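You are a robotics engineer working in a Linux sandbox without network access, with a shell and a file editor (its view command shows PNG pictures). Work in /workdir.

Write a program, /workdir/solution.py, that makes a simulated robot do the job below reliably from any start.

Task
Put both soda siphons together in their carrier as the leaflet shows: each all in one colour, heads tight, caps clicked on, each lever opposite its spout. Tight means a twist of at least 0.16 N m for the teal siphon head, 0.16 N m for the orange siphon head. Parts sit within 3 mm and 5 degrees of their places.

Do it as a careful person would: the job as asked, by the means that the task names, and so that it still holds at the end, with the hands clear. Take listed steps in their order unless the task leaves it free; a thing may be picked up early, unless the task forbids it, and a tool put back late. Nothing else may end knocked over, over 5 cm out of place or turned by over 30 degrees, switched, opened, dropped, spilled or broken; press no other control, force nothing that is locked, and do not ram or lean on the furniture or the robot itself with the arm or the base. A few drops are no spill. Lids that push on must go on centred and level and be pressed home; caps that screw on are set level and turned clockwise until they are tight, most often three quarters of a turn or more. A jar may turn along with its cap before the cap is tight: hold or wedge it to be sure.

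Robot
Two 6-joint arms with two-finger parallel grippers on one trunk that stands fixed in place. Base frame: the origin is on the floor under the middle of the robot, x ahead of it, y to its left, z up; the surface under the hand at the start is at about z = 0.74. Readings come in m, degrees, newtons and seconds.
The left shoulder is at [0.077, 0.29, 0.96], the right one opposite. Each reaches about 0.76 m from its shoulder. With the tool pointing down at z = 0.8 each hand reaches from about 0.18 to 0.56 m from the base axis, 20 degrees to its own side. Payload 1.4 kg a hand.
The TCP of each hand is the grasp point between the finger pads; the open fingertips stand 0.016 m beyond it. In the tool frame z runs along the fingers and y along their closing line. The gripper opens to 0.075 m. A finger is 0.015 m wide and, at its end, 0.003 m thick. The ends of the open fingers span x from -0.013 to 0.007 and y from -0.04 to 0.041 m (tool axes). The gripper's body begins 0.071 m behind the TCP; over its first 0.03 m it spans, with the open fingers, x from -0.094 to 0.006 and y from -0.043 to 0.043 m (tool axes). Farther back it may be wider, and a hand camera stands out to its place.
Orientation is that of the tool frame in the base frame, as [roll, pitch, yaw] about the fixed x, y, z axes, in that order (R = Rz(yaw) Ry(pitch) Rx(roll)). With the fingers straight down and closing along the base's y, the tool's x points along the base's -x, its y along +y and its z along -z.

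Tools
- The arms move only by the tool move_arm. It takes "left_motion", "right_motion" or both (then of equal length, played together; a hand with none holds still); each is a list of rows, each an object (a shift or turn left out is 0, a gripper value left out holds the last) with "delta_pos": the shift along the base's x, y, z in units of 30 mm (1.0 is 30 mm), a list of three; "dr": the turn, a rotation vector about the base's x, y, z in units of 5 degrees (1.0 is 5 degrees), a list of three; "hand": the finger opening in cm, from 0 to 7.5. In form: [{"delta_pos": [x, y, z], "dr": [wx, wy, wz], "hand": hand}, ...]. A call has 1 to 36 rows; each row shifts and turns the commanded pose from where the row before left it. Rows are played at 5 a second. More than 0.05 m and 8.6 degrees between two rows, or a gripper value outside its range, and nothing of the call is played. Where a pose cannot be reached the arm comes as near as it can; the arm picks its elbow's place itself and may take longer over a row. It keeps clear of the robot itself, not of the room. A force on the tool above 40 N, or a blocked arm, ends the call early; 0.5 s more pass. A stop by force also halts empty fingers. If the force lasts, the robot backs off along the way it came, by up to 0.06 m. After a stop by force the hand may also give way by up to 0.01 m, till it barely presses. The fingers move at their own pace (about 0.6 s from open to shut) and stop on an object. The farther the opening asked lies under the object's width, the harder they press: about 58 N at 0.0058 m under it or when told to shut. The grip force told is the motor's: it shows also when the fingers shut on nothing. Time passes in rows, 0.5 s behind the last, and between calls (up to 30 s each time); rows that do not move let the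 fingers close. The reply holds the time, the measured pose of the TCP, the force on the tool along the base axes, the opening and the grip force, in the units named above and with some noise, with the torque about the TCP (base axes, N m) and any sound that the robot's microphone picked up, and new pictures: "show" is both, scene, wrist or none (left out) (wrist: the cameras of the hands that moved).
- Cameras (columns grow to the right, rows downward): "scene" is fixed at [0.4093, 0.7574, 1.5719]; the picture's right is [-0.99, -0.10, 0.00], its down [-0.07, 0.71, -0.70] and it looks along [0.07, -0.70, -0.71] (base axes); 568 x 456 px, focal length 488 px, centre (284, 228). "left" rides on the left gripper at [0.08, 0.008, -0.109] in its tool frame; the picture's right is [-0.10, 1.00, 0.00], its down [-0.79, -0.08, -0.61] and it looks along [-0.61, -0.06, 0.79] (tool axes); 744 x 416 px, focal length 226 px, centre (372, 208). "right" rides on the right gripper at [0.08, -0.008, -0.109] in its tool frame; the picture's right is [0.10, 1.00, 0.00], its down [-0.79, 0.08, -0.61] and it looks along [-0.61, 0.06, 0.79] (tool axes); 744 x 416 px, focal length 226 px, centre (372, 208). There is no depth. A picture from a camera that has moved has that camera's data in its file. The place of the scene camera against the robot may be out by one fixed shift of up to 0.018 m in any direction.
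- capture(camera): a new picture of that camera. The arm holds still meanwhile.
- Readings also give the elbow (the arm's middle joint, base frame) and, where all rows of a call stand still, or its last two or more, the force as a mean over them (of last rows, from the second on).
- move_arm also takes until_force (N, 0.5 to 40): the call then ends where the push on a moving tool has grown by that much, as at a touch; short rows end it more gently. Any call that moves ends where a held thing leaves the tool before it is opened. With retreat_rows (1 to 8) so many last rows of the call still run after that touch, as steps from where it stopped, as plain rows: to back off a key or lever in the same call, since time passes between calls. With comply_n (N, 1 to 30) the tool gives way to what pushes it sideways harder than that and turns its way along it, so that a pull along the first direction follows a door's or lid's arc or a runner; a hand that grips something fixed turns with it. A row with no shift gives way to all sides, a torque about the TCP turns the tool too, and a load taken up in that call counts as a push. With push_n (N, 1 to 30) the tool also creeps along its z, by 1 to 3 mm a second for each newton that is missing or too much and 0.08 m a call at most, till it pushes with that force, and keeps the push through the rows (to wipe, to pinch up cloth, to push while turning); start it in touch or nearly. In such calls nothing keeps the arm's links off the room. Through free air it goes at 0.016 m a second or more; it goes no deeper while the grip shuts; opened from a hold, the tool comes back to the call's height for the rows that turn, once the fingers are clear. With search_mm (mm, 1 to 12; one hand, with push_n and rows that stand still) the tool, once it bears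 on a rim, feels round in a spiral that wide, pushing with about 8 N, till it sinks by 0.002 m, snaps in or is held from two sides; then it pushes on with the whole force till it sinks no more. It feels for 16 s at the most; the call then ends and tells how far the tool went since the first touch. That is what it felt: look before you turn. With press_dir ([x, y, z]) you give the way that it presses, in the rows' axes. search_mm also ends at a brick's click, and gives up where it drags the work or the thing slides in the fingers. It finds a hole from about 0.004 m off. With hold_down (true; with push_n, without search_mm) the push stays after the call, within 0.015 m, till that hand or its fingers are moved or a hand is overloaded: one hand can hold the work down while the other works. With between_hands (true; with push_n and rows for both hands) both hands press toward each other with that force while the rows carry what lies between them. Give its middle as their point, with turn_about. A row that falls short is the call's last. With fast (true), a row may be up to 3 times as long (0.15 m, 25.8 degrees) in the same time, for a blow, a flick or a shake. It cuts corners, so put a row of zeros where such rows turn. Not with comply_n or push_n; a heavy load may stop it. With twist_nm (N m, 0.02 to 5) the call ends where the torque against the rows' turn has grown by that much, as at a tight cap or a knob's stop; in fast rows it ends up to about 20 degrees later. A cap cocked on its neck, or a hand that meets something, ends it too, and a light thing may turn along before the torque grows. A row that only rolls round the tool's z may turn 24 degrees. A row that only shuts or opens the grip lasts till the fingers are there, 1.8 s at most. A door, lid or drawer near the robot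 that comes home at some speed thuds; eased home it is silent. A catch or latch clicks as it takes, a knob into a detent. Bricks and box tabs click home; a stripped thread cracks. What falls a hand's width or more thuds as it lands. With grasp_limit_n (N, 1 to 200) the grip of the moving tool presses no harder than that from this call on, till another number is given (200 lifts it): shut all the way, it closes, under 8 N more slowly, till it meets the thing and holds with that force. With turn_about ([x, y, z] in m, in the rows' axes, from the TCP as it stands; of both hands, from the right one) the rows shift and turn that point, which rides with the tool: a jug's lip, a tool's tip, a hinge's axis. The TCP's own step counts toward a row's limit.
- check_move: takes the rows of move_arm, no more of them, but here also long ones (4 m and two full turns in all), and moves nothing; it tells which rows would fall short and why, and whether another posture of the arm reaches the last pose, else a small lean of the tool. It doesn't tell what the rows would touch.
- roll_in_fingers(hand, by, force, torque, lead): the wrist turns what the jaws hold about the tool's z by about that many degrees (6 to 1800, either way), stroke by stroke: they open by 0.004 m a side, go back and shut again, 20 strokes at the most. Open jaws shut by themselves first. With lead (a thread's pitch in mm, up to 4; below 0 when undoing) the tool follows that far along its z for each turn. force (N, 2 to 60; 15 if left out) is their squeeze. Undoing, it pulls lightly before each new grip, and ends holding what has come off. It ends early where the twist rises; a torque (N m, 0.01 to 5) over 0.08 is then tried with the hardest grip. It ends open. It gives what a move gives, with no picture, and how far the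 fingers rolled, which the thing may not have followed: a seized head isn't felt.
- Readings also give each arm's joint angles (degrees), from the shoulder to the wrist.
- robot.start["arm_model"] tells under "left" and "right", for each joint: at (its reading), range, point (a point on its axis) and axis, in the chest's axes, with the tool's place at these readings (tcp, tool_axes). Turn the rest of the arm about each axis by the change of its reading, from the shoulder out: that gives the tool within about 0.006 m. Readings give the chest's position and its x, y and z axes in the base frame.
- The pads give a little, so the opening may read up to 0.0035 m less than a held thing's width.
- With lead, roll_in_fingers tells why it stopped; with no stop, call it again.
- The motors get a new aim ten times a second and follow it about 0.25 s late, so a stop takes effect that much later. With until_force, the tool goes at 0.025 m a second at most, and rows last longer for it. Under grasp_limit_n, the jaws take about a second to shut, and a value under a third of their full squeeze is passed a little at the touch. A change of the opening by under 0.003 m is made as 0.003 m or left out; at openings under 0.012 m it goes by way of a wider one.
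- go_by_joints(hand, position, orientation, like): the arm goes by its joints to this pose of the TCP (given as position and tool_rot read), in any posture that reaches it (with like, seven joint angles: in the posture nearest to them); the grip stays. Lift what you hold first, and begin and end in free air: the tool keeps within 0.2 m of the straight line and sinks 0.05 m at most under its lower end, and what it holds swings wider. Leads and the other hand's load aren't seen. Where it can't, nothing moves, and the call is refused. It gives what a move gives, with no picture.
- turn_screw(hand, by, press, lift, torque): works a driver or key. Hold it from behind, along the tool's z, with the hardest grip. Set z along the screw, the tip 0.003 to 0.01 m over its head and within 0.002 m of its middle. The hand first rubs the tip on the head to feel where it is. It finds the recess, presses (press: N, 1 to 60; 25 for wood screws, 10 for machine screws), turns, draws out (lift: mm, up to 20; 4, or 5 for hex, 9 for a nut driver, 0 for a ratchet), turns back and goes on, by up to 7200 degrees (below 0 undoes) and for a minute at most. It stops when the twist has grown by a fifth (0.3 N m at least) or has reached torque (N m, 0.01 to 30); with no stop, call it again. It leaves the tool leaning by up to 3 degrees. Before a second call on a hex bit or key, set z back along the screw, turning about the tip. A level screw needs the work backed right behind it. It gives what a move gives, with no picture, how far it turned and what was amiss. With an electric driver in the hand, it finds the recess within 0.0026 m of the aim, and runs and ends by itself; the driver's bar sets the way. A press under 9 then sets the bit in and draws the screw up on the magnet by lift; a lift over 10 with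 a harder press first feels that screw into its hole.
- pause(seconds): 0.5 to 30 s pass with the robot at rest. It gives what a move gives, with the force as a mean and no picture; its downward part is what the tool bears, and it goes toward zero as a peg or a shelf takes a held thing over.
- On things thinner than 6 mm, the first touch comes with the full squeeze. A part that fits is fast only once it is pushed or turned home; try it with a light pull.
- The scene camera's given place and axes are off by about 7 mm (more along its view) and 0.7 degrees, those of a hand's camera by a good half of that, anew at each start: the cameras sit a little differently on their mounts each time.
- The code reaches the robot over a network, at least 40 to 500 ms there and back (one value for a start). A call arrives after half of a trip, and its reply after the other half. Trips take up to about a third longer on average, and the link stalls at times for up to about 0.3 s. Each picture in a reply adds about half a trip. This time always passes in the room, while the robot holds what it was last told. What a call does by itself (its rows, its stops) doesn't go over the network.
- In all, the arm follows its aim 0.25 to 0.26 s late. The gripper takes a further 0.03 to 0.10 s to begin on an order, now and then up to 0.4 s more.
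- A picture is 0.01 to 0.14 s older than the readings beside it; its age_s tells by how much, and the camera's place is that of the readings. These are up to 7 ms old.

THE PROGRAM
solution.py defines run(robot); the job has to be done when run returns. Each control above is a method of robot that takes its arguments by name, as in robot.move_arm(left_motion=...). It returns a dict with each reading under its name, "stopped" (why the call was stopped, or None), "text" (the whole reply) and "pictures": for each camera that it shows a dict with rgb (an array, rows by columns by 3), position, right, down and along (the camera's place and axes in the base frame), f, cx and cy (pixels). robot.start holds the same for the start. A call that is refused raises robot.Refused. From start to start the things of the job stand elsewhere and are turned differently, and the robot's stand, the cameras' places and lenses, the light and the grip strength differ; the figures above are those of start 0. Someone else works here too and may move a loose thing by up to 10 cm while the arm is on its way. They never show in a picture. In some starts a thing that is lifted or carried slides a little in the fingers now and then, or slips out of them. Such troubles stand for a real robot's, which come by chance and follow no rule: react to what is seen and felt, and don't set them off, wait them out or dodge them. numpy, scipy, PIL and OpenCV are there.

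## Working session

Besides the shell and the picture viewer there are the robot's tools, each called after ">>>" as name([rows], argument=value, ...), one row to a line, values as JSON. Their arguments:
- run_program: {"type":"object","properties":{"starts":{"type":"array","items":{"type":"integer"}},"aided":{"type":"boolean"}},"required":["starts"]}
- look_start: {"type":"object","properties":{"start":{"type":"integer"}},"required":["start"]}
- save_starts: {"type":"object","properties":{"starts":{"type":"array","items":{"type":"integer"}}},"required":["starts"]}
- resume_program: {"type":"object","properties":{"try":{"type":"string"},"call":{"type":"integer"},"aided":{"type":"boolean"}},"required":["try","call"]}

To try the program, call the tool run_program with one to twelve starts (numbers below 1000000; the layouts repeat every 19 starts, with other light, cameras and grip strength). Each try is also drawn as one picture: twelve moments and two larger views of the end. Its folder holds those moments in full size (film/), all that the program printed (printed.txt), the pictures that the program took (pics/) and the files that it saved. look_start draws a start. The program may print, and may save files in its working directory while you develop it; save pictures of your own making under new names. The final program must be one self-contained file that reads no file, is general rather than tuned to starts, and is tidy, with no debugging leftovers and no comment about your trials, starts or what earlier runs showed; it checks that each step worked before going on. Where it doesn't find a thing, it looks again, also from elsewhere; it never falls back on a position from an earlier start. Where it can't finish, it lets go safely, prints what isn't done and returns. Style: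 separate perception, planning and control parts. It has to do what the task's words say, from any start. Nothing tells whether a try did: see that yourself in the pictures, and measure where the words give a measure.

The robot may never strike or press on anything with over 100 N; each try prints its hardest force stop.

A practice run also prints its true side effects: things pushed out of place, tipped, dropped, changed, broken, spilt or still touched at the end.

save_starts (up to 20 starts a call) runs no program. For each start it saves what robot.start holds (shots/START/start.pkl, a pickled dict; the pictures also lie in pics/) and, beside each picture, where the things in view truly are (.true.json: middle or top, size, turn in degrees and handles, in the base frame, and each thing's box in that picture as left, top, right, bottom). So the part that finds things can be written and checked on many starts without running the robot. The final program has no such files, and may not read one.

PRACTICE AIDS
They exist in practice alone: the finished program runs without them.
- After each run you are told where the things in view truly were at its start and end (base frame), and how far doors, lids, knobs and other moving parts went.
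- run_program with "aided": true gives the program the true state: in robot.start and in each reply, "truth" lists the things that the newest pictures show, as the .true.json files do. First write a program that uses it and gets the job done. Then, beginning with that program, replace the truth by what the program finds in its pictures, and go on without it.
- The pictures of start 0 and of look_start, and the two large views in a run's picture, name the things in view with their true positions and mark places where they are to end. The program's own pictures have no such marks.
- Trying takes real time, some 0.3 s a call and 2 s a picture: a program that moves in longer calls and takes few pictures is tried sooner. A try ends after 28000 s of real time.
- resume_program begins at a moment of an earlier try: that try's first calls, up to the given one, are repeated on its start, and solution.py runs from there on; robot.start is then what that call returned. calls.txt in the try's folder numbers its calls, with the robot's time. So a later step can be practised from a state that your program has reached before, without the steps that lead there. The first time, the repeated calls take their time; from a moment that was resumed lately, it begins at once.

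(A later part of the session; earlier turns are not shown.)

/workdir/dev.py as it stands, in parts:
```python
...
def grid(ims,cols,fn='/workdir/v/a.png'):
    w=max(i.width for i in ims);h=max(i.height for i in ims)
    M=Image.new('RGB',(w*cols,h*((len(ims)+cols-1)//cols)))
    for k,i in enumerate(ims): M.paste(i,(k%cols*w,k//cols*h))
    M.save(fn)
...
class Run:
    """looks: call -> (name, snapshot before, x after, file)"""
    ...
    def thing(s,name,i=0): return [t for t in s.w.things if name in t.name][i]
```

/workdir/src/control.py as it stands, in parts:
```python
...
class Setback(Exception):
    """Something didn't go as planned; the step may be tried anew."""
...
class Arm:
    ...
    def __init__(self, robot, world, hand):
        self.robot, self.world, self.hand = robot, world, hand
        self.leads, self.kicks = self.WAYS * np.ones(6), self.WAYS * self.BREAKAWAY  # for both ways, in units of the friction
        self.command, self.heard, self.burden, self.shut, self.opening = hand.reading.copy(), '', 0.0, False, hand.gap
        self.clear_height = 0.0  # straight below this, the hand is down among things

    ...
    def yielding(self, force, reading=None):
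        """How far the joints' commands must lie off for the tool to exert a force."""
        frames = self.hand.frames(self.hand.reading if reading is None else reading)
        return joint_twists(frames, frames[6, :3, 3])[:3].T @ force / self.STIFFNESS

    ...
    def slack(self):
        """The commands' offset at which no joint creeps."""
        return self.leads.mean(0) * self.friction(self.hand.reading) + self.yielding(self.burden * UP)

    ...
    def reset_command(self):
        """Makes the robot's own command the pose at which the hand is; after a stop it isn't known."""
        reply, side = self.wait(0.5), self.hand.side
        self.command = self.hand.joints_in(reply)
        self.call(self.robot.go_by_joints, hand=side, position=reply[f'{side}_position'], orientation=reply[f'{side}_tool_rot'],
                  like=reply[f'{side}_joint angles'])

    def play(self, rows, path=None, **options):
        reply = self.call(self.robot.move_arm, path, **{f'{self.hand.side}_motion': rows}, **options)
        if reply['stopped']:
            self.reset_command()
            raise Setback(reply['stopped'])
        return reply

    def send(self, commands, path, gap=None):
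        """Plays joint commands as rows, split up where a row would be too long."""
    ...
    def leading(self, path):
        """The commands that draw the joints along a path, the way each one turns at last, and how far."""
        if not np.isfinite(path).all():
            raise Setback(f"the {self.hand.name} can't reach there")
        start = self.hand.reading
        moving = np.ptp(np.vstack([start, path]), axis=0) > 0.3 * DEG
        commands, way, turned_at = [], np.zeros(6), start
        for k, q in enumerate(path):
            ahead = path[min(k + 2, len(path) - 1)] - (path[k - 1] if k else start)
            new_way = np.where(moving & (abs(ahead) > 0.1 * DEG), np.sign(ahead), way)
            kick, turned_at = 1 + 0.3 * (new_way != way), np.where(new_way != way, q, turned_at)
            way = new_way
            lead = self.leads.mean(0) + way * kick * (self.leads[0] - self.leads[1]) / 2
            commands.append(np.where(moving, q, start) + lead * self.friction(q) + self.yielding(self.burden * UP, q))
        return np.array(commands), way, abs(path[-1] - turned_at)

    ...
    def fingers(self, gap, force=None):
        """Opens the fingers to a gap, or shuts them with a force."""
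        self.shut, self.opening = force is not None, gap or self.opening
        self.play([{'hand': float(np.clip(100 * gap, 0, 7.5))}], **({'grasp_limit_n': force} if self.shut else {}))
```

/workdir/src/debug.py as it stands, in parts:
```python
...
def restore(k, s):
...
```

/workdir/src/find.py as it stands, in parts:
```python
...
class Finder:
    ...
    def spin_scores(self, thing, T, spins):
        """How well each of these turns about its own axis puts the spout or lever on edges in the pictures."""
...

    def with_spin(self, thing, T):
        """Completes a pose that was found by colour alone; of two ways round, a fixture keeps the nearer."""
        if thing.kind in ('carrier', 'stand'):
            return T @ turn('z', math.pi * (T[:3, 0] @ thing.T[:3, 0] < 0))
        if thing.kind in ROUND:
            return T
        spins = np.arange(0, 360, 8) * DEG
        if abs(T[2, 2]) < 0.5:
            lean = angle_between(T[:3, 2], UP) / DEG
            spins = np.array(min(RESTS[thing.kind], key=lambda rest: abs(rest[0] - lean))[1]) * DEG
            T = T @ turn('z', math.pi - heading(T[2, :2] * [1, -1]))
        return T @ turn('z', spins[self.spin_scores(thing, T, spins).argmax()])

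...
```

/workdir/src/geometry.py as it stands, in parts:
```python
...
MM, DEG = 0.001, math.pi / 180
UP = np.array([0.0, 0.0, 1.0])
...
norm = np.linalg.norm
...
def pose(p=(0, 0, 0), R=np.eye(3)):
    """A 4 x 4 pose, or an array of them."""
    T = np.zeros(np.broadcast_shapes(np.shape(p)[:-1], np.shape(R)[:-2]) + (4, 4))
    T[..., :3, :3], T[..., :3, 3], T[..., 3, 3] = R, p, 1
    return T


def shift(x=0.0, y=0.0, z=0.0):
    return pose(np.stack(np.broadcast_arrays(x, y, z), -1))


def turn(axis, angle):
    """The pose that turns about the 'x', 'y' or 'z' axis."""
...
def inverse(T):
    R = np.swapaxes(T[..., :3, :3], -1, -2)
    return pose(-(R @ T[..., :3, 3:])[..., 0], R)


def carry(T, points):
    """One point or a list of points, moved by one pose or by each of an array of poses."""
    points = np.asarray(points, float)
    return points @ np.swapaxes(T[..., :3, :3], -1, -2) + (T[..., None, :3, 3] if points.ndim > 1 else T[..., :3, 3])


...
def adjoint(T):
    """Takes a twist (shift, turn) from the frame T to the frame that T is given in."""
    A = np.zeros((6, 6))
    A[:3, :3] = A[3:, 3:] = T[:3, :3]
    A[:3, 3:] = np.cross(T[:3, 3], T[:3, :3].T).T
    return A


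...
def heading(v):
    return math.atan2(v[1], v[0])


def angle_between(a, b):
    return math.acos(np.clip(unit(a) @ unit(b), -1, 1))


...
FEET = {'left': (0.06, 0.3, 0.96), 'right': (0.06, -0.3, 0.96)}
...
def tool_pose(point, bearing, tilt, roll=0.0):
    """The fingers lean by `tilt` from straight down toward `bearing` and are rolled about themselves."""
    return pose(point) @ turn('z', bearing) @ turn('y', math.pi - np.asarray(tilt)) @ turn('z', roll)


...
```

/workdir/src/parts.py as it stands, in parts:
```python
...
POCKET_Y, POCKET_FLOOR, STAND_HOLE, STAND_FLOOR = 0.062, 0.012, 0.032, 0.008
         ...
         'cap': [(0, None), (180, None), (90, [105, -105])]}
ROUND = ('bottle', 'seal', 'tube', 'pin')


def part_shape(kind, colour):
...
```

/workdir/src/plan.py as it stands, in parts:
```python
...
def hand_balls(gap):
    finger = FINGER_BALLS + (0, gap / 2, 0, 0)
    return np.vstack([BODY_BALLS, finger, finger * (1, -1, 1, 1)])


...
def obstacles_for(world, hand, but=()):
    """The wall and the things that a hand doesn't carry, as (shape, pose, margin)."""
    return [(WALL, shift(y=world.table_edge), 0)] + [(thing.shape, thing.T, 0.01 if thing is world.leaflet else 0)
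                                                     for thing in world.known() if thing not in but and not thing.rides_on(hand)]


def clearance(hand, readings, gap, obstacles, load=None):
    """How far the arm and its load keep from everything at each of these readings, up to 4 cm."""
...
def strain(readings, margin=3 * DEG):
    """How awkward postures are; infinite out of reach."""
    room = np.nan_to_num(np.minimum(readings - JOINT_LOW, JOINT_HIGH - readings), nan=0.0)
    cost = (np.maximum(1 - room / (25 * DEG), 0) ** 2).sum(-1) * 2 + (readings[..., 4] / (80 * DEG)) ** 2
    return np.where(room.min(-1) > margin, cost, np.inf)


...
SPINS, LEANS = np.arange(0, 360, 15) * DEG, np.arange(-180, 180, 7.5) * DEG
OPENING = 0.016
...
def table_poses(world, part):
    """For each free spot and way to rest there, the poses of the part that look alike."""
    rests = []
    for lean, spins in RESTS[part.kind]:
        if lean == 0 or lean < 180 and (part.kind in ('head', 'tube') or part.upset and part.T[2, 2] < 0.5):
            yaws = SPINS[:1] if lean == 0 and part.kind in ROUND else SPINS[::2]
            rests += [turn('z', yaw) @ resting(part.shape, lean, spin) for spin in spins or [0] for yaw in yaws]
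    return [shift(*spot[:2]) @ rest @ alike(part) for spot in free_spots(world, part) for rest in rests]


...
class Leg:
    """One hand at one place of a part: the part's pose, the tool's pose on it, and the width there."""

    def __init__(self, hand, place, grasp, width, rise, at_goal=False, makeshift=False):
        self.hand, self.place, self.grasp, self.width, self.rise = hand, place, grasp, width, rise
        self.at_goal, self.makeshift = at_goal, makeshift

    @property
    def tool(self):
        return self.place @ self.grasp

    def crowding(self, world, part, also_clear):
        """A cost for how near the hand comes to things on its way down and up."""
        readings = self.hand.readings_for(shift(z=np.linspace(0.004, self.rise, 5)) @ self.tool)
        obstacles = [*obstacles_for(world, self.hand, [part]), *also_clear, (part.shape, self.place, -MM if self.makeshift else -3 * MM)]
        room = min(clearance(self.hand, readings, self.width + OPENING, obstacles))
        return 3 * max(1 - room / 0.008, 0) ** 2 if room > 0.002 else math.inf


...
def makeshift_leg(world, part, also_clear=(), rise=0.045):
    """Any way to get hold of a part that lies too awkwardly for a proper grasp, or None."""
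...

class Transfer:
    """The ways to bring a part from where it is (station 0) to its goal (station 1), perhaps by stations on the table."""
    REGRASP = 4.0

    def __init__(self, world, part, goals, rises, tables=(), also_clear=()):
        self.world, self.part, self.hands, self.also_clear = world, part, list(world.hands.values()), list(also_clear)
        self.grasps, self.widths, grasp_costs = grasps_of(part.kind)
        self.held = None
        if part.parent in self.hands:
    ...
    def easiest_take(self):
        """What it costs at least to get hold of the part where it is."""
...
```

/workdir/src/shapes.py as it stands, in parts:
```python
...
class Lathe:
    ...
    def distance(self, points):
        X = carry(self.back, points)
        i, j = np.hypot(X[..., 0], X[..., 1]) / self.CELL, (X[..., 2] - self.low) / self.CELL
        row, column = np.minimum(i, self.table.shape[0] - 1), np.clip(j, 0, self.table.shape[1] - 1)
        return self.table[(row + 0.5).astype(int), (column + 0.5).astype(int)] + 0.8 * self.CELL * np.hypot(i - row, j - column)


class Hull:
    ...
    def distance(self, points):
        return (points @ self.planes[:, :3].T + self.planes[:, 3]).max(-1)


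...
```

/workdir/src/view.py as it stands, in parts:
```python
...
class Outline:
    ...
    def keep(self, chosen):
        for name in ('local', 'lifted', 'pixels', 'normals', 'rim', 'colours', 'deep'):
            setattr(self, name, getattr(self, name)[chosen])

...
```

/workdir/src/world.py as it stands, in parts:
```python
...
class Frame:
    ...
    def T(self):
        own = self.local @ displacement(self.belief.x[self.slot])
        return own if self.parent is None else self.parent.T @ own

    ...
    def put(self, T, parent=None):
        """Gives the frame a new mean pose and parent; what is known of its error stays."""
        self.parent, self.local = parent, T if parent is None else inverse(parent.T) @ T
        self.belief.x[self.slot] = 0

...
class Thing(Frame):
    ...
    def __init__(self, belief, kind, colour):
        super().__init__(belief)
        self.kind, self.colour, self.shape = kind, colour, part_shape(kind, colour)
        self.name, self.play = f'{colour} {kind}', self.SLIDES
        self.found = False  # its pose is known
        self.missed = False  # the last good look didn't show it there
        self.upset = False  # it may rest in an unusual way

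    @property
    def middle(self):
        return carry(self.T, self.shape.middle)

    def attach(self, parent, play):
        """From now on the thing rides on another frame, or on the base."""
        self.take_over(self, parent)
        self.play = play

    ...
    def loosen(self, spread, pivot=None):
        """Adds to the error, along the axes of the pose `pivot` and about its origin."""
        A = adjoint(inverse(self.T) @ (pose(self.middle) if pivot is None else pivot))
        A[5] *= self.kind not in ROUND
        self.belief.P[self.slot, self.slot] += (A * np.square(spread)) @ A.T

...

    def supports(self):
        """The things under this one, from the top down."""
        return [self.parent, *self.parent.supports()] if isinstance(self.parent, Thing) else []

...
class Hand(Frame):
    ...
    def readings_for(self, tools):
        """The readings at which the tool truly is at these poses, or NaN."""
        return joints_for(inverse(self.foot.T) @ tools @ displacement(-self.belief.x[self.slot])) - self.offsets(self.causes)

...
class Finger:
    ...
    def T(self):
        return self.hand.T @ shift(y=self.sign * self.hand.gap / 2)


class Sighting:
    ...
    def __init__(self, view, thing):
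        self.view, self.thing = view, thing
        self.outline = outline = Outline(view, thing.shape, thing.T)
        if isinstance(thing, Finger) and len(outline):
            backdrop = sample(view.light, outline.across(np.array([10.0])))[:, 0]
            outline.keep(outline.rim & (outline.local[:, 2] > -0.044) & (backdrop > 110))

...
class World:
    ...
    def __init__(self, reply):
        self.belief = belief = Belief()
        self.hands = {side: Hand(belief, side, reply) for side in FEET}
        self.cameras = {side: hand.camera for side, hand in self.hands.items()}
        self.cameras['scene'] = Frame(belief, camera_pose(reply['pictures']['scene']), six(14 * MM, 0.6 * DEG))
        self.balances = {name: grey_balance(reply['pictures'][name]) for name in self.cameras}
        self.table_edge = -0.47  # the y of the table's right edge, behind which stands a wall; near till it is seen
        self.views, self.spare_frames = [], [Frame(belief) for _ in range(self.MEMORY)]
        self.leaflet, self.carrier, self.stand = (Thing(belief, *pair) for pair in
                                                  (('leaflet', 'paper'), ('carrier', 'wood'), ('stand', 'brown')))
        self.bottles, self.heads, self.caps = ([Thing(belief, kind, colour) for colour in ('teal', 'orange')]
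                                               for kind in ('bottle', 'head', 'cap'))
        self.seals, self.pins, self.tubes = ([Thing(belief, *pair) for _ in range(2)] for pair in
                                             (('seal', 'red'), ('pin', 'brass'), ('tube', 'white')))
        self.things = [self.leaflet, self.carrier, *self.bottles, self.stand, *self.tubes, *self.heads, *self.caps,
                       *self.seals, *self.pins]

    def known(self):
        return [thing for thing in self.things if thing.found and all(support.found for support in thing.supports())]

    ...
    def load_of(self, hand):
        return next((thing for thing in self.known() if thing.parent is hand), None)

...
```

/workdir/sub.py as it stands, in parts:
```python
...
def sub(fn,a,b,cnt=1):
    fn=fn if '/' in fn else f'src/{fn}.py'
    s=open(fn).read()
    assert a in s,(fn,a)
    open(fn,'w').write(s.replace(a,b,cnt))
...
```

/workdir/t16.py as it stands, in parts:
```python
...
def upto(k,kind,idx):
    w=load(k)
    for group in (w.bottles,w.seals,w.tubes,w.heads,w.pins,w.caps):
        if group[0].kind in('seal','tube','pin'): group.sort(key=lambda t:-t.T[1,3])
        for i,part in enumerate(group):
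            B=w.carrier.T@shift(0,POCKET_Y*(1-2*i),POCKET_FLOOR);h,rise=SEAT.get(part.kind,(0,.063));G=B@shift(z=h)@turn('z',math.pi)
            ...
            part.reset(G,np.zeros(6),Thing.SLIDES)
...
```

```bash
cd /workdir && cat t31.py && cat t7.py && cat dev.py | head -60 && cat sub.py && cat build.py
```

```text
exec(open('/workdir/t16.py').read().split('if __na'+'me__')[0])
def tell(w,part,tag):
    t0=time.time();leg=makeshift_leg(w,part);s=f'{tag} {part.name} {np.round(part.middle[:2],3)} n={len(pinches_of(part.kind)[0])} {time.time()-t0:.1f}s '
    if leg is None: print(s,'NONE');return
    T=leg.tool;c=carry(leg.grasp,(-MM,0,0.011))
    print(s,leg.hand.side,f'tilt {angle_between(T[:3,2],-UP)/DEG:.0f} slant {math.degrees(math.asin(T[2,1])):.0f} w {leg.width/MM:.0f} at',np.round(c/MM),'dir',leg.grasp[:3,1],'q',np.round(leg.hand.readings_for(T)/DEG),'crowd %.1f'%leg.crowding(w,part,()))
    return leg
if __name__=='__main__':
  for k,kind,i in ((3,'head',1),(8,'head',1),(13,'head',1),(14,'cap',1),(18,'pin',0),(18,'pin',1),(10,'head',0)):
    w,part,goals,rise=upto(k,kind,i);tell(w,part,k)
  w=load(18);[tell(w,p,'18 early') for p in w.pins]
  for run,c,name in (('026_start29',133,'seal'),('026_start31',445,'orange head')):
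    r=Run(run);s=[x for x in r.R if x[1]=='step' and x[0]>=c][0];restore(r.k,s[3])
    for p in r.w.things:
        if name in p.name and p.parent is None: tell(r.w,p,run)
exec(open('/workdir/dev.py').read())
SEAT={'seal':(.148,.035),'tube':(.033,.155),'head':(.154,.05),'pin':(.181,.045),'cap':(.1913,.05)}
for k in map(int,sys.argv[1:]):
    st=pickle.load(open(f'shots/{k}/start.pkl','rb'));t0=time.time()
    TR={}
    for n in('scene','left','right'):
        for t in json.load(open(f'shots/{k}/pics/000_{n}.true.json'))['things']: TR[t['name'],tuple(t['centre'])]=t
    w=World(st);seed(w,TR.values())
    if not w.leaflet.found:
        V=[w.view_of(n,st['pictures'][n]) for n in w.cameras]
        for v in V: w.remember(v)
        w.leaflet.reset(Finder(w,V).leaflet_pose(),np.zeros(6),Thing.SLIDES)
    out=[]
    for group in (w.bottles,w.seals,w.tubes,w.heads,w.pins,w.caps):
        if group[0].kind in('seal','tube','pin'): group.sort(key=lambda t:-t.T[1,3])
        for i,part in enumerate(group):
            B=w.carrier.T@shift(0,POCKET_Y*(1-2*i),POCKET_FLOOR)
            h,rise=SEAT.get(part.kind,(0,.063))
            G=B@shift(z=h)@turn('z',math.pi)
            goals=G[None] if part.kind=='cap' else G@turn('z',SPINS)
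            def fin():
                if part.kind=='head':
                    part.reset(G@shift(z=-0.009),np.zeros(6),Thing.SLIDES);s=find_sweep(w,part)
                    out.append('NOSWEEP!!' if s is None else f'[{s.hand.side[0]}{s.first/DEG:.0f},{s.last/DEG:.0f}]')
                else: part.reset(G,np.zeros(6),Thing.SLIDES)
            if not part.found: out.append(f'{part.kind}?');fin();continue
            rises=({'tube':.075,'bottle':.06}.get(part.kind,.045),rise)
            t1=time.time()
            T=Transfer(w,part,goals,rises)
            if T.easiest_take()==math.inf: out.append(f'{part.kind}:NOTAKE!!');fin();continue
            leg=T.best_leg()
            if leg is None or T.total>6: T=Transfer(w,part,goals,rises,table_poses(w,part));leg=T.best_leg()
            if leg is None: out.append(f'{part.kind}:NONE!!');fin();continue
            legs=[T.leg(e) for e in T.chain]
            out.append(f'{part.kind}:'+''.join(l.hand.side[0].upper()+f'{math.degrees(math.acos(-l.grasp[2,2])):.0f}' for l in legs[::2])+f'({T.total:.1f}'+(f',{time.time()-t1:.0f}s)' if time.time()-t1>2 else ')'))
            fin()
    print(k,f'{time.time()-t0:.0f}s',f'{__import__("resource").getrusage(0).ru_maxrss // 1024}MB',' '.join(out),flush=True)
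import pickle,sys,json,os,time,glob
for _n in 'geometry shapes parts view world find plan control job'.split():
    exec(compile(open(f'/workdir/src/{_n}.py').read(),f'/workdir/src/{_n}.py','exec'))
_s=open('/workdir/src/debug.py').read()
exec(_s[_s.index('def mmdeg'):_s.index('class Spy')])
from PIL import Image,ImageDraw
np.set_printoptions(precision=2,suppress=True,linewidth=170)
def draw(view,items,sc=2,crop=None,rot=True,block=(),label=None,count=400):
    im=Image.fromarray(np.clip(view.rgb,0,255).astype(np.uint8))
    l,t,r,b=[int(v) for v in (crop if crop is not None else (0,0,*view.size))]
    im=im.crop((l,t,r,b)).resize((int((r-l)*sc),int((b-t)*sc)),Image.BICUBIC);d=ImageDraw.Draw(im)
    os_=[Outline(view,s,T,count=count) for s,T in items]
    if os_: drop_hidden(view,os_,[(s,T,0) for s,T in list(items)+list(block)])
    for o in os_:
        for u,rim in zip(o.pixels,o.rim):
            x,y=(u+0.5-[l,t])*sc
            d.rectangle((x-.5,y-.5,x+.5,y+.5),fill=(0,255,0) if rim else (0,120,255))
    im=im.rotate(180) if rot else im
    if label is not None: ImageDraw.Draw(im).text((3,3),str(label),fill=(255,255,0))
    return im
def grid(ims,cols,fn='/workdir/v/a.png'):
    w=max(i.width for i in ims);h=max(i.height for i in ims)
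    M=Image.new('RGB',(w*cols,h*((len(ims)+cols-1)//cols)))
    for k,i in enumerate(ims): M.paste(i,(k%cols*w,k//cols*h))
    M.save(fn)
def around(view,X,r):
    u,z=view.project(np.array(X));k=r*view.f/z
    return (u[0]-k,u[1]-k,u[0]+k,u[1]+k),k
def loadpic(png):
    j=json.load(open(png[:-4]+'.json'));j['rgb']=np.array(Image.open(png).convert('RGB'));return j
def truth_poses(tr):
    out=[]
    for t in tr:
        n=t['name'].split();kind=n[-1];col=n[0] if n[0] in('teal','orange') else None
        c=np.array(t['centre']);yaw=t['yaw']*DEG
        if kind=='leaflet': T=pose([c[0],c[1],TABLE])@turn('z',yaw+math.pi/2)@shift(x=-0.0965)
        elif kind=='carrier': T=pose([c[0],c[1],TABLE])@turn('z',yaw+math.pi/2)
        elif kind=='cap': T=pose([c[0],c[1],TABLE])@turn('z',yaw-math.pi/2)@shift(x=0.015)
        elif kind=='head': T=pose(c)@turn('z',yaw-math.pi/2)@turn('y',math.pi/2)@turn('z',70*DEG)@shift(-0.0155,0,-0.028)
        else: T=pose([c[0],c[1],t['foot_top_z'][0]])@turn('z',yaw)
        out.append((kind,col,T))
    return out
def seed(w,tr,sig=1.0):
    for kind,col,T in truth_poses(tr):
        t=next(t for t in w.things if t.kind==kind and not t.found and col in(None,t.colour))
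        if kind=='carrier': w.table_edge=T[1,3]-0.64
        t.reset(T,Thing.SLIDES*sig*(6 if kind in('head','cap') else 1),Thing.SLIDES)
def show(w,v,sc=1,crop=None,label=None,marks=True):
    v.T=v.camera.T
    return draw(v,[(t.shape,t.T) for t in w.known()] if marks else [],sc,crop,v.name!='scene',[(s,T) for s,T,m in w.robot_bodies(v)],label)
def zoom(w,v,X,r,size=400,label=None,marks=True):
    v.T=v.camera.T;c,k=around(v,X,r);c=[int(x) for x in c];c[2]=c[0]+int(2*k);c[3]=c[1]+int(2*k)
    return show(w,v,size/int(2*k),c,label,marks)
class Stub:
    Refused=ValueError
    def __init__(s,start): s.start=start
class Run:
    """looks: call -> (name, snapshot before, x after, file)"""
    def __init__(s,run):
        run=sorted(glob.glob(f'/workdir/runs/{run}*'))[0].split('/')[-1]
import os
os.chdir('/workdir')
def sub(fn,a,b,cnt=1):
    fn=fn if '/' in fn else f'src/{fn}.py'
    s=open(fn).read()
    assert a in s,(fn,a)
    open(fn,'w').write(s.replace(a,b,cnt))
def span_sub(fn,a,b,new):
    """replace from the start of a up to (not including) b"""
    fn=fn if '/' in fn else f'src/{fn}.py'
    s=open(fn).read();i=s.index(a);j=len(s) if b is None else s.index(b,i+1)
    open(fn,'w').write(s[:i]+new+s[j:])
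import sys,json
N='geometry shapes parts view world find plan control job'.split()
final=sys.argv[1:]==['final']
if not final:
    N.append('debug');json.dump({a.split('=')[0]:a.split('=')[1] for a in sys.argv[1:]},open('/workdir/dev.json','w'))
open('/workdir/solution.py','w').write('\n\n'.join(open(f'/workdir/src/{n}.py').read() for n in N))
```

```bash
cd /workdir && cat t16.py && sed -n 60,100p dev.py && cat > t33.py <<'E'
exec(open('/workdir/t16.py').read().split('if __na'+'me__')[0])
ims=[]
for k,kind,i in ((3,'head',1),(14,'cap',1),(8,'head',1),(13,'head',1)):
    w,part,goals,rise=upto(k,kind,i)
    print(k,part.name,part.T[:3,3],part.middle,'axis',part.T[:3,2],'x',part.T[:3,0],[round(norm((part.middle-FEET[s])[:2]),3) for s in FEET], 'edge',w.table_edge)
    ims.append(Image.open(f'shots/{k}/pics/000_scene.png').convert('RGB'))
grid(ims,2)
E
python3 t33.py
```

```text
exec(open('/workdir/dev.py').read())
SEAT={'seal':(.148,.035),'tube':(.033,.155),'head':(.145,.05),'pin':(.181,.045),'cap':(.1913,.05)}
def load(k):
    st=pickle.load(open(f'shots/{k}/start.pkl','rb'));TR={}
    for n in('scene','left','right'):
        for t in json.load(open(f'shots/{k}/pics/000_{n}.true.json'))['things']: TR[t['name'],tuple(t['centre'])]=t
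    w=World(st);seed(w,TR.values())
    if not w.leaflet.found:
        V=[w.view_of(n,st['pictures'][n]) for n in w.cameras]
        for v in V: w.remember(v)
        w.leaflet.reset(Finder(w,V).leaflet_pose(),np.zeros(6),Thing.SLIDES)
    return w
def upto(k,kind,idx):
    w=load(k)
    for group in (w.bottles,w.seals,w.tubes,w.heads,w.pins,w.caps):
        if group[0].kind in('seal','tube','pin'): group.sort(key=lambda t:-t.T[1,3])
        for i,part in enumerate(group):
            B=w.carrier.T@shift(0,POCKET_Y*(1-2*i),POCKET_FLOOR);h,rise=SEAT.get(part.kind,(0,.063));G=B@shift(z=h)@turn('z',math.pi)
            if (part.kind,i)==(kind,idx): return w,part,(G[None] if part.kind=='cap' else G@turn('z',SPINS)),rise
            part.reset(G,np.zeros(6),Thing.SLIDES)
def why(T,station,n=6):
    w=T.world;E=np.nonzero(T.station==station)[0];print('  station',station,len(E),'edges');res=[]
    for e in E[np.argsort(T.cost[E])][:150]:
        leg=T.leg(e);R=leg.hand.readings_for(shift(z=np.linspace(0.004,leg.rise,4))@leg.tool)
        c={t.name:clearance(leg.hand,R,leg.width+OPENING,[(t.shape,t.T,0.01 if t is w.leaflet else 0)]).min() for t in w.known() if t is not T.part}
        c['room']=clearance(leg.hand,R,leg.width+OPENING,[]).min()-1e-6;c['self']=clearance(leg.hand,R,leg.width+OPENING,[(T.part.shape,leg.place,-0.003)]).min()
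        m=min(c,key=c.get);res.append((c[m],m,leg))
    for c,m,leg in sorted(res,key=lambda r:-r[0])[:n]: print(f'    {c/MM:.1f} {m}',leg.hand.side,f'lean {math.degrees(math.acos(-leg.grasp[2,2])):.0f} tilt {angle_between(leg.tool[:3,2],-UP)/DEG:.0f} bearing {heading(leg.tool[:2,2])/DEG:.0f}',np.round(leg.hand.readings_for(leg.tool)/DEG))
if __name__=='__main__':
  for k,kind,i,s in ((3,'cap',1,1),(10,'cap',0,1),(3,'head',1,0),(13,'head',1,0),(14,'cap',1,0),(5,'cap',0,0),(8,'head',1,0),(18,'pin',0,0)):
    w,part,goals,rise=upto(k,kind,i)
    print(k,part.name,np.round(part.middle,3),'axis',part.T[:3,2],'x',part.T[:3,0],'carrier',w.carrier.T[:2,3],'leaflet',w.leaflet.T[:2,3],heading(w.leaflet.T[:2,0])/DEG)
    why(Transfer(w,part,goals,(0.045,rise)),s,4)
        run=sorted(glob.glob(f'/workdir/runs/{run}*'))[0].split('/')[-1]
        s.name=run;s.R=list(records(run));s.k=Assembler(Stub(s.R[0][2]));s.w=s.k.world
        s.looks=[r for r in s.R if r[1]=='look']
        s.calls={r[0]:r for r in s.R if r[1]=='call'}
    def at(s,call,after=True,name=None):
        r=[r for r in s.looks if r[0]<=call and name in(None,r[2])][-1]
        restore(s.k,r[3])
        if after: s.w.belief.x=r[4].copy()
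        p=dict(r[5]);p['rgb']=cv2.imdecode(p['rgb'],1)
        v=s.w.view_of(r[2],p);v.call=r[0];return v
    def thing(s,name,i=0): return [t for t in s.w.things if name in t.name][i]
3 orange head [ 0.77 -0.21  0.76] [ 0.78 -0.18  0.76] axis [0.63 0.78 0.  ] x [-0.73  0.59 -0.34] [np.float64(0.863), np.float64(0.729)] edge -0.5700000000000001
14 orange cap [ 0.75 -0.52  0.74] [ 0.76 -0.51  0.75] axis [0. 0. 1.] x [-0.59 -0.81  0.  ] [np.float64(1.071), np.float64(0.732)] edge -0.77
8 orange head [ 0.65 -0.03  0.76] [ 0.64 -0.01  0.76] axis [-0.  1.  0.] x [-0.94 -0.   -0.34] [np.float64(0.653), np.float64(0.646)] edge -0.47
13 orange head [ 0.77 -0.19  0.76] [ 0.74 -0.19  0.76] axis [-0.98  0.19  0.  ] x [-0.18 -0.92 -0.34] [np.float64(0.837), np.float64(0.684)] edge -0.67
```

View /workdir/v/a.png

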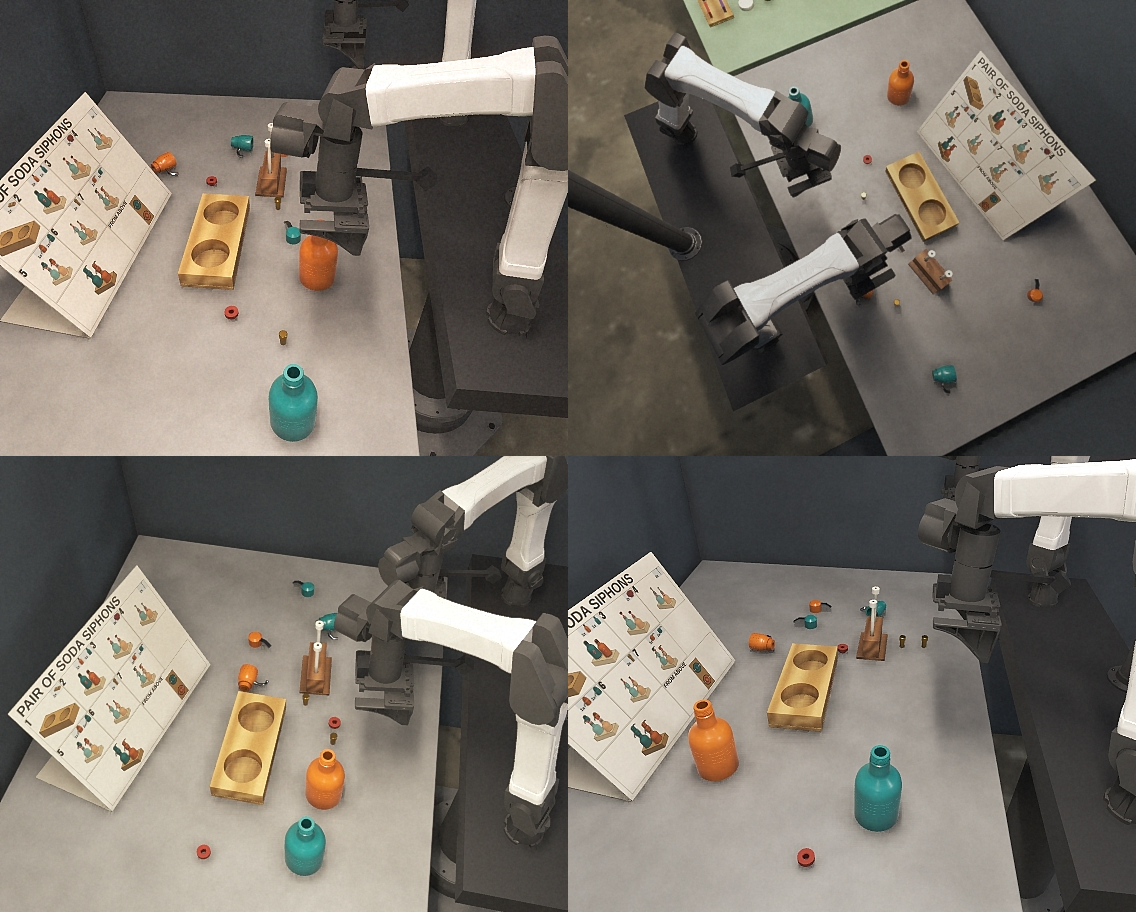

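```bash
cd /workdir && mkdir -p old/src_027a && cp src/*.py old/src_027a/ && cat > ed1.py <<'E'
exec(open('/workdir/sub.py').read())
# ---------------- world
sub('world',"""        self.upset = False  # it may rest in an unusual way
""","""        self.upset = False  # it may rest in an unusual way
        self.berths = []  # the holes that it may have dropped into: each a thing, and a pose on that
""")
sub('world','''        """Adds to the error, along the axes of the pose `pivot` and about its origin."""
        A = adjoint(inverse(self.T) @ (pose(self.middle) if pivot is None else pivot))
        A[5] *= self.kind not in ROUND
''','''        """Adds to the error, along the axes of the pose `pivot` and about its origin. Spin is tracked only on the table."""
        A = adjoint(inverse(self.T) @ (pose(self.middle) if pivot is None else pivot))
        A[5] *= self.kind not in ROUND and self.parent is None
''')
sub('world','''    def supports(self):''','''    def lose(self):
        self.attach(None, self.SLIDES)
        self.found, self.upset = False, True

    def supports(self):''')
sub('world',"""        if isinstance(thing, Finger) and len(outline):
""","""        if isinstance(thing, Thing) and thing.parent is not None:
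            outline.keep(outline.colours != 'steel')
        if isinstance(thing, Finger) and len(outline):
""")
sub('world',"""                       *self.seals, *self.pins]
""","""                       *self.seals, *self.pins]
        for tube, sign in zip(self.tubes, (1, -1)):
            tube.berths.append((self.stand, shift(sign * STAND_HOLE, 0, STAND_FLOOR)))
""")
# ---------------- parts
sub('parts',"ROUND = ('bottle', 'seal', 'tube', 'pin')\n","ROUND = ('bottle', 'seal', 'tube', 'pin')\nWEIGHTS = {'bottle': 1.0, 'seal': 0, 'tube': 0, 'head': 0.4, 'pin': 0.2, 'cap': 0.1}\n")
# ---------------- find
sub('find','''    def with_spin(self, thing, T):''','''    def spin_error(self, thing):
        """By how much a head or cap is turned about its own axis from where it is believed to be."""
        spins = np.arange(-180, 180, 6) * DEG
        rough = spins[np.argmax(self.spin_scores(thing, thing.T, spins) - 6 * (abs(spins) > 7 * DEG) - abs(spins))]
        spins = rough + np.arange(-8, 9) * DEG
        scores = self.spin_scores(thing, thing.T, spins)
        return np.average(spins, weights=np.exp((scores - scores.max()) / 3))

    def with_spin(self, thing, T):''')
# ---------------- control
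sub('control',"""        self.command, self.heard, self.burden, self.shut, self.opening = hand.reading.copy(), '', 0.0, False, hand.gap
""","""        self.command, self.heard, self.shut, self.opening = hand.reading.copy(), '', False, hand.gap
        self.grip_gap = 0.0  # the fingers' gap when they were last shut
""")
sub('control','''    @property
    def slack(self):''','''    @property
    def burden(self):
        load = self.world.load_of(self.hand)
        return UP * (0 if load is None else WEIGHTS[load.kind])

    @property
    def slack(self):''')
sub('control',"self.yielding(self.burden * UP)","self.yielding(self.burden)")
sub('control',"self.yielding(self.burden * UP, q)","self.yielding(burden, q)")
sub('control',"        start = self.hand.reading\n        moving","        start, burden = self.hand.reading, self.burden\n        moving")
sub('control',"""        if reply['stopped']:
            self.reset_command()
""","""        if reply['stopped']:
            for load in filter(None, map(self.world.load_of, self.world.hands.values())):
                if 'left the tool' in reply['stopped']:
                    load.lose()
            self.reset_command()
""")
sub('control',"""**({'grasp_limit_n': force} if self.shut else {}))
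""","""**({'grasp_limit_n': force} if self.shut else {}))
        self.grip_gap = self.hand.gap

    def check_grip(self):
        load = self.world.load_of(self.hand)
        if load is not None and self.hand.gap < 0.4 * self.grip_gap:
            load.lose()
            raise Setback(f'the {load.name} has slipped out of the fingers')
""")
# ---------------- plan
sub('plan',"if lean == 0 or lean < 180 and (part.kind in ('head', 'tube') or part.upset and part.T[2, 2] < 0.5):",
 "if lean == 0 or part.kind in ('head', 'tube') or part.upset and part.T[2, 2] < math.cos(lean * DEG) + 0.5:")
sub('plan','''class Transfer:''','''def find_drag(world, part, length=0.05, rise=0.03):
    """Where a shut hand's fingertip can press on a part's top, and the way to draw it to more room or easier reach; or None."""
    skin = carry(part.T, part.shape.solids[0].skin)
    top, obstacles = skin[skin[:, 2] > skin[:, 2].max() - MM].mean(0), obstacles_for(world, None, [part])

    def room(points):
        return np.min([shape.distance(carry(inverse(T), points)) for shape, T, _ in obstacles])

    options = []
    for hand, way in itertools.product(world.hands.values(), turn('z', SPINS)[:, :3, 0]):
        if room(skin[::5] + way * np.linspace(0.01, length, 5)[:, None, None]) > min(room(skin), 0.005):
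            end, rolling = top + way * length, np.cross(part.T[:3, 2], way)[2]
            options.append((max(norm((end - hand.foot.T[:3, 3])[:2]), 0.55) - min(room(end[None]), 0.07) + 0.03 * rolling ** 2, hand, way))
    tips = hand_balls(0.0)[:, :3][hand_balls(0.0)[:, 2] > 0.012]
    asides, leans, rolls = np.array(list(itertools.product(range(-30, 31, 15), range(10, 76, 5), range(-105, 106, 15)))).T * DEG
    for _, hand, way in sorted(options, key=lambda option: option[0])[:12]:
        tools = tool_pose((0, 0, 0), heading(top - hand.foot.T[:3, 3]) + asides, leans, rolls)
        ends = carry(tools, tips)
        tools = pose(top - 0.004 * way + MM * UP - ends[range(len(ends)), ends[..., 2].argmin(1)]) @ tools
        paths = hand.readings_for(pose([rise * UP, 0 * UP, way * length / 2, way * length, way * length + rise * UP]) @ tools[:, None])
        costs = strain(paths).max(1) + 0.5 * (tools[:, 2, 0] ** 2 + asides ** 2)
        for k in np.argsort(costs)[:min(150, np.isfinite(costs).sum())]:
            if (clearance(hand, paths[k], 0.0, obstacles).min() > 0.005
                    and clearance(hand, paths[k, :2], 0.0, [(part.shape, part.T, 0)]).min() > -MM):
                return Leg(hand, part.T, inverse(part.T) @ tools[k], -OPENING, rise), way * length
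    return None


class Transfer:''')
E
python3 ed1.py && cat > t34.py <<'E'
exec(open('/workdir/t16.py').read().split('if __na'+'me__')[0])
def tell(w,part,tag):
    t0=time.time();r=find_drag(w,part);s=f'{tag} {part.name} {np.round(part.middle[:2],3)} {time.time()-t0:.1f}s '
    if r is None: print(s,'NONE');return
    leg,way=r;T=leg.tool
    print(s,leg.hand.side,f'tilt {angle_between(T[:3,2],-UP)/DEG:.0f} slant {math.degrees(math.asin(T[2,1])):.0f}','way',way/MM,'q',np.round(leg.hand.readings_for(T)/DEG))
    T0=part.T;part.put(pose(way)@T0);print('    after: take',Transfer(w,part,T0[None],(0.045,0.045)).easiest_take(),'makeshift',makeshift_leg(w,part) is not None);part.put(T0)
for k,kind,i in ((3,'head',1),(8,'head',1),(13,'head',1),(14,'cap',1),(18,'pin',0)):
    w,part,goals,rise=upto(k,kind,i);tell(w,part,k)
for run,c,name in (('026_start29',133,'seal'),('026_start31',445,'orange head')):
    r=Run(run);s=[x for x in r.R if x[1]=='step' and x[0]>=c][0]
    for a in s[3]['arms'].values(): a.pop('burden',0)
    restore(r.k,s[3])
    for p in r.w.things:
        if name in p.name and p.parent is None: tell(r.w,p,run)
E
python3 t34.py
```

```text
3 orange head [ 0.78 -0.18] 0.2s  right tilt 65 slant 65 way [-43.3 -25.    0. ] q [  4.  79.  52. -16.   3. -88.]
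    after: take inf makeshift True
8 orange head [ 0.64 -0.01] 0.1s  right tilt 40 slant 40 way [-48.3  -12.94   0.  ] q [ 21.  65.  59.  15.   3. -87.]
    after: take 2.3210319872952567 makeshift True
13 orange head [ 0.73 -0.19] 0.4s  right tilt 65 slant 61 way [-50.   0.   0.] q [  1.  77.  52. -13.  21. -64.]
    after: take 3.9576566246935103 makeshift True
14 orange cap [ 0.76 -0.51] 0.1s  right tilt 65 slant 65 way [-48.3   12.94   0.  ] q [-22.  81.  51. -18.   4. -88.]
    after: take 1.6409819472273464 makeshift True
18 brass pin [ 0.71 -0.13] 7.5s  NONE
026_start29 red seal [0.46 0.22] 0.1s  left tilt 10 slant 10 way [50.  0.  0.] q [-18.  35. 110.  25.   0. -83.]
    after: take 0.2143061108572718 makeshift True
026_start29 red seal [0.67 0.05] 0.1s  left tilt 50 slant -48 way [-25.   43.3   0. ] q [-18.  68.  67.  -4.  -4.  73.]
    after: take 1.25533729934718 makeshift False
026_start31 orange head [ 0.7  -0.29] 0.2s  right tilt 30 slant 30 way [-50.   0.   0.] q [ -5.  63.  57.  29.   0. -87.]
    after: take 0.7455909874182204 makeshift True
```

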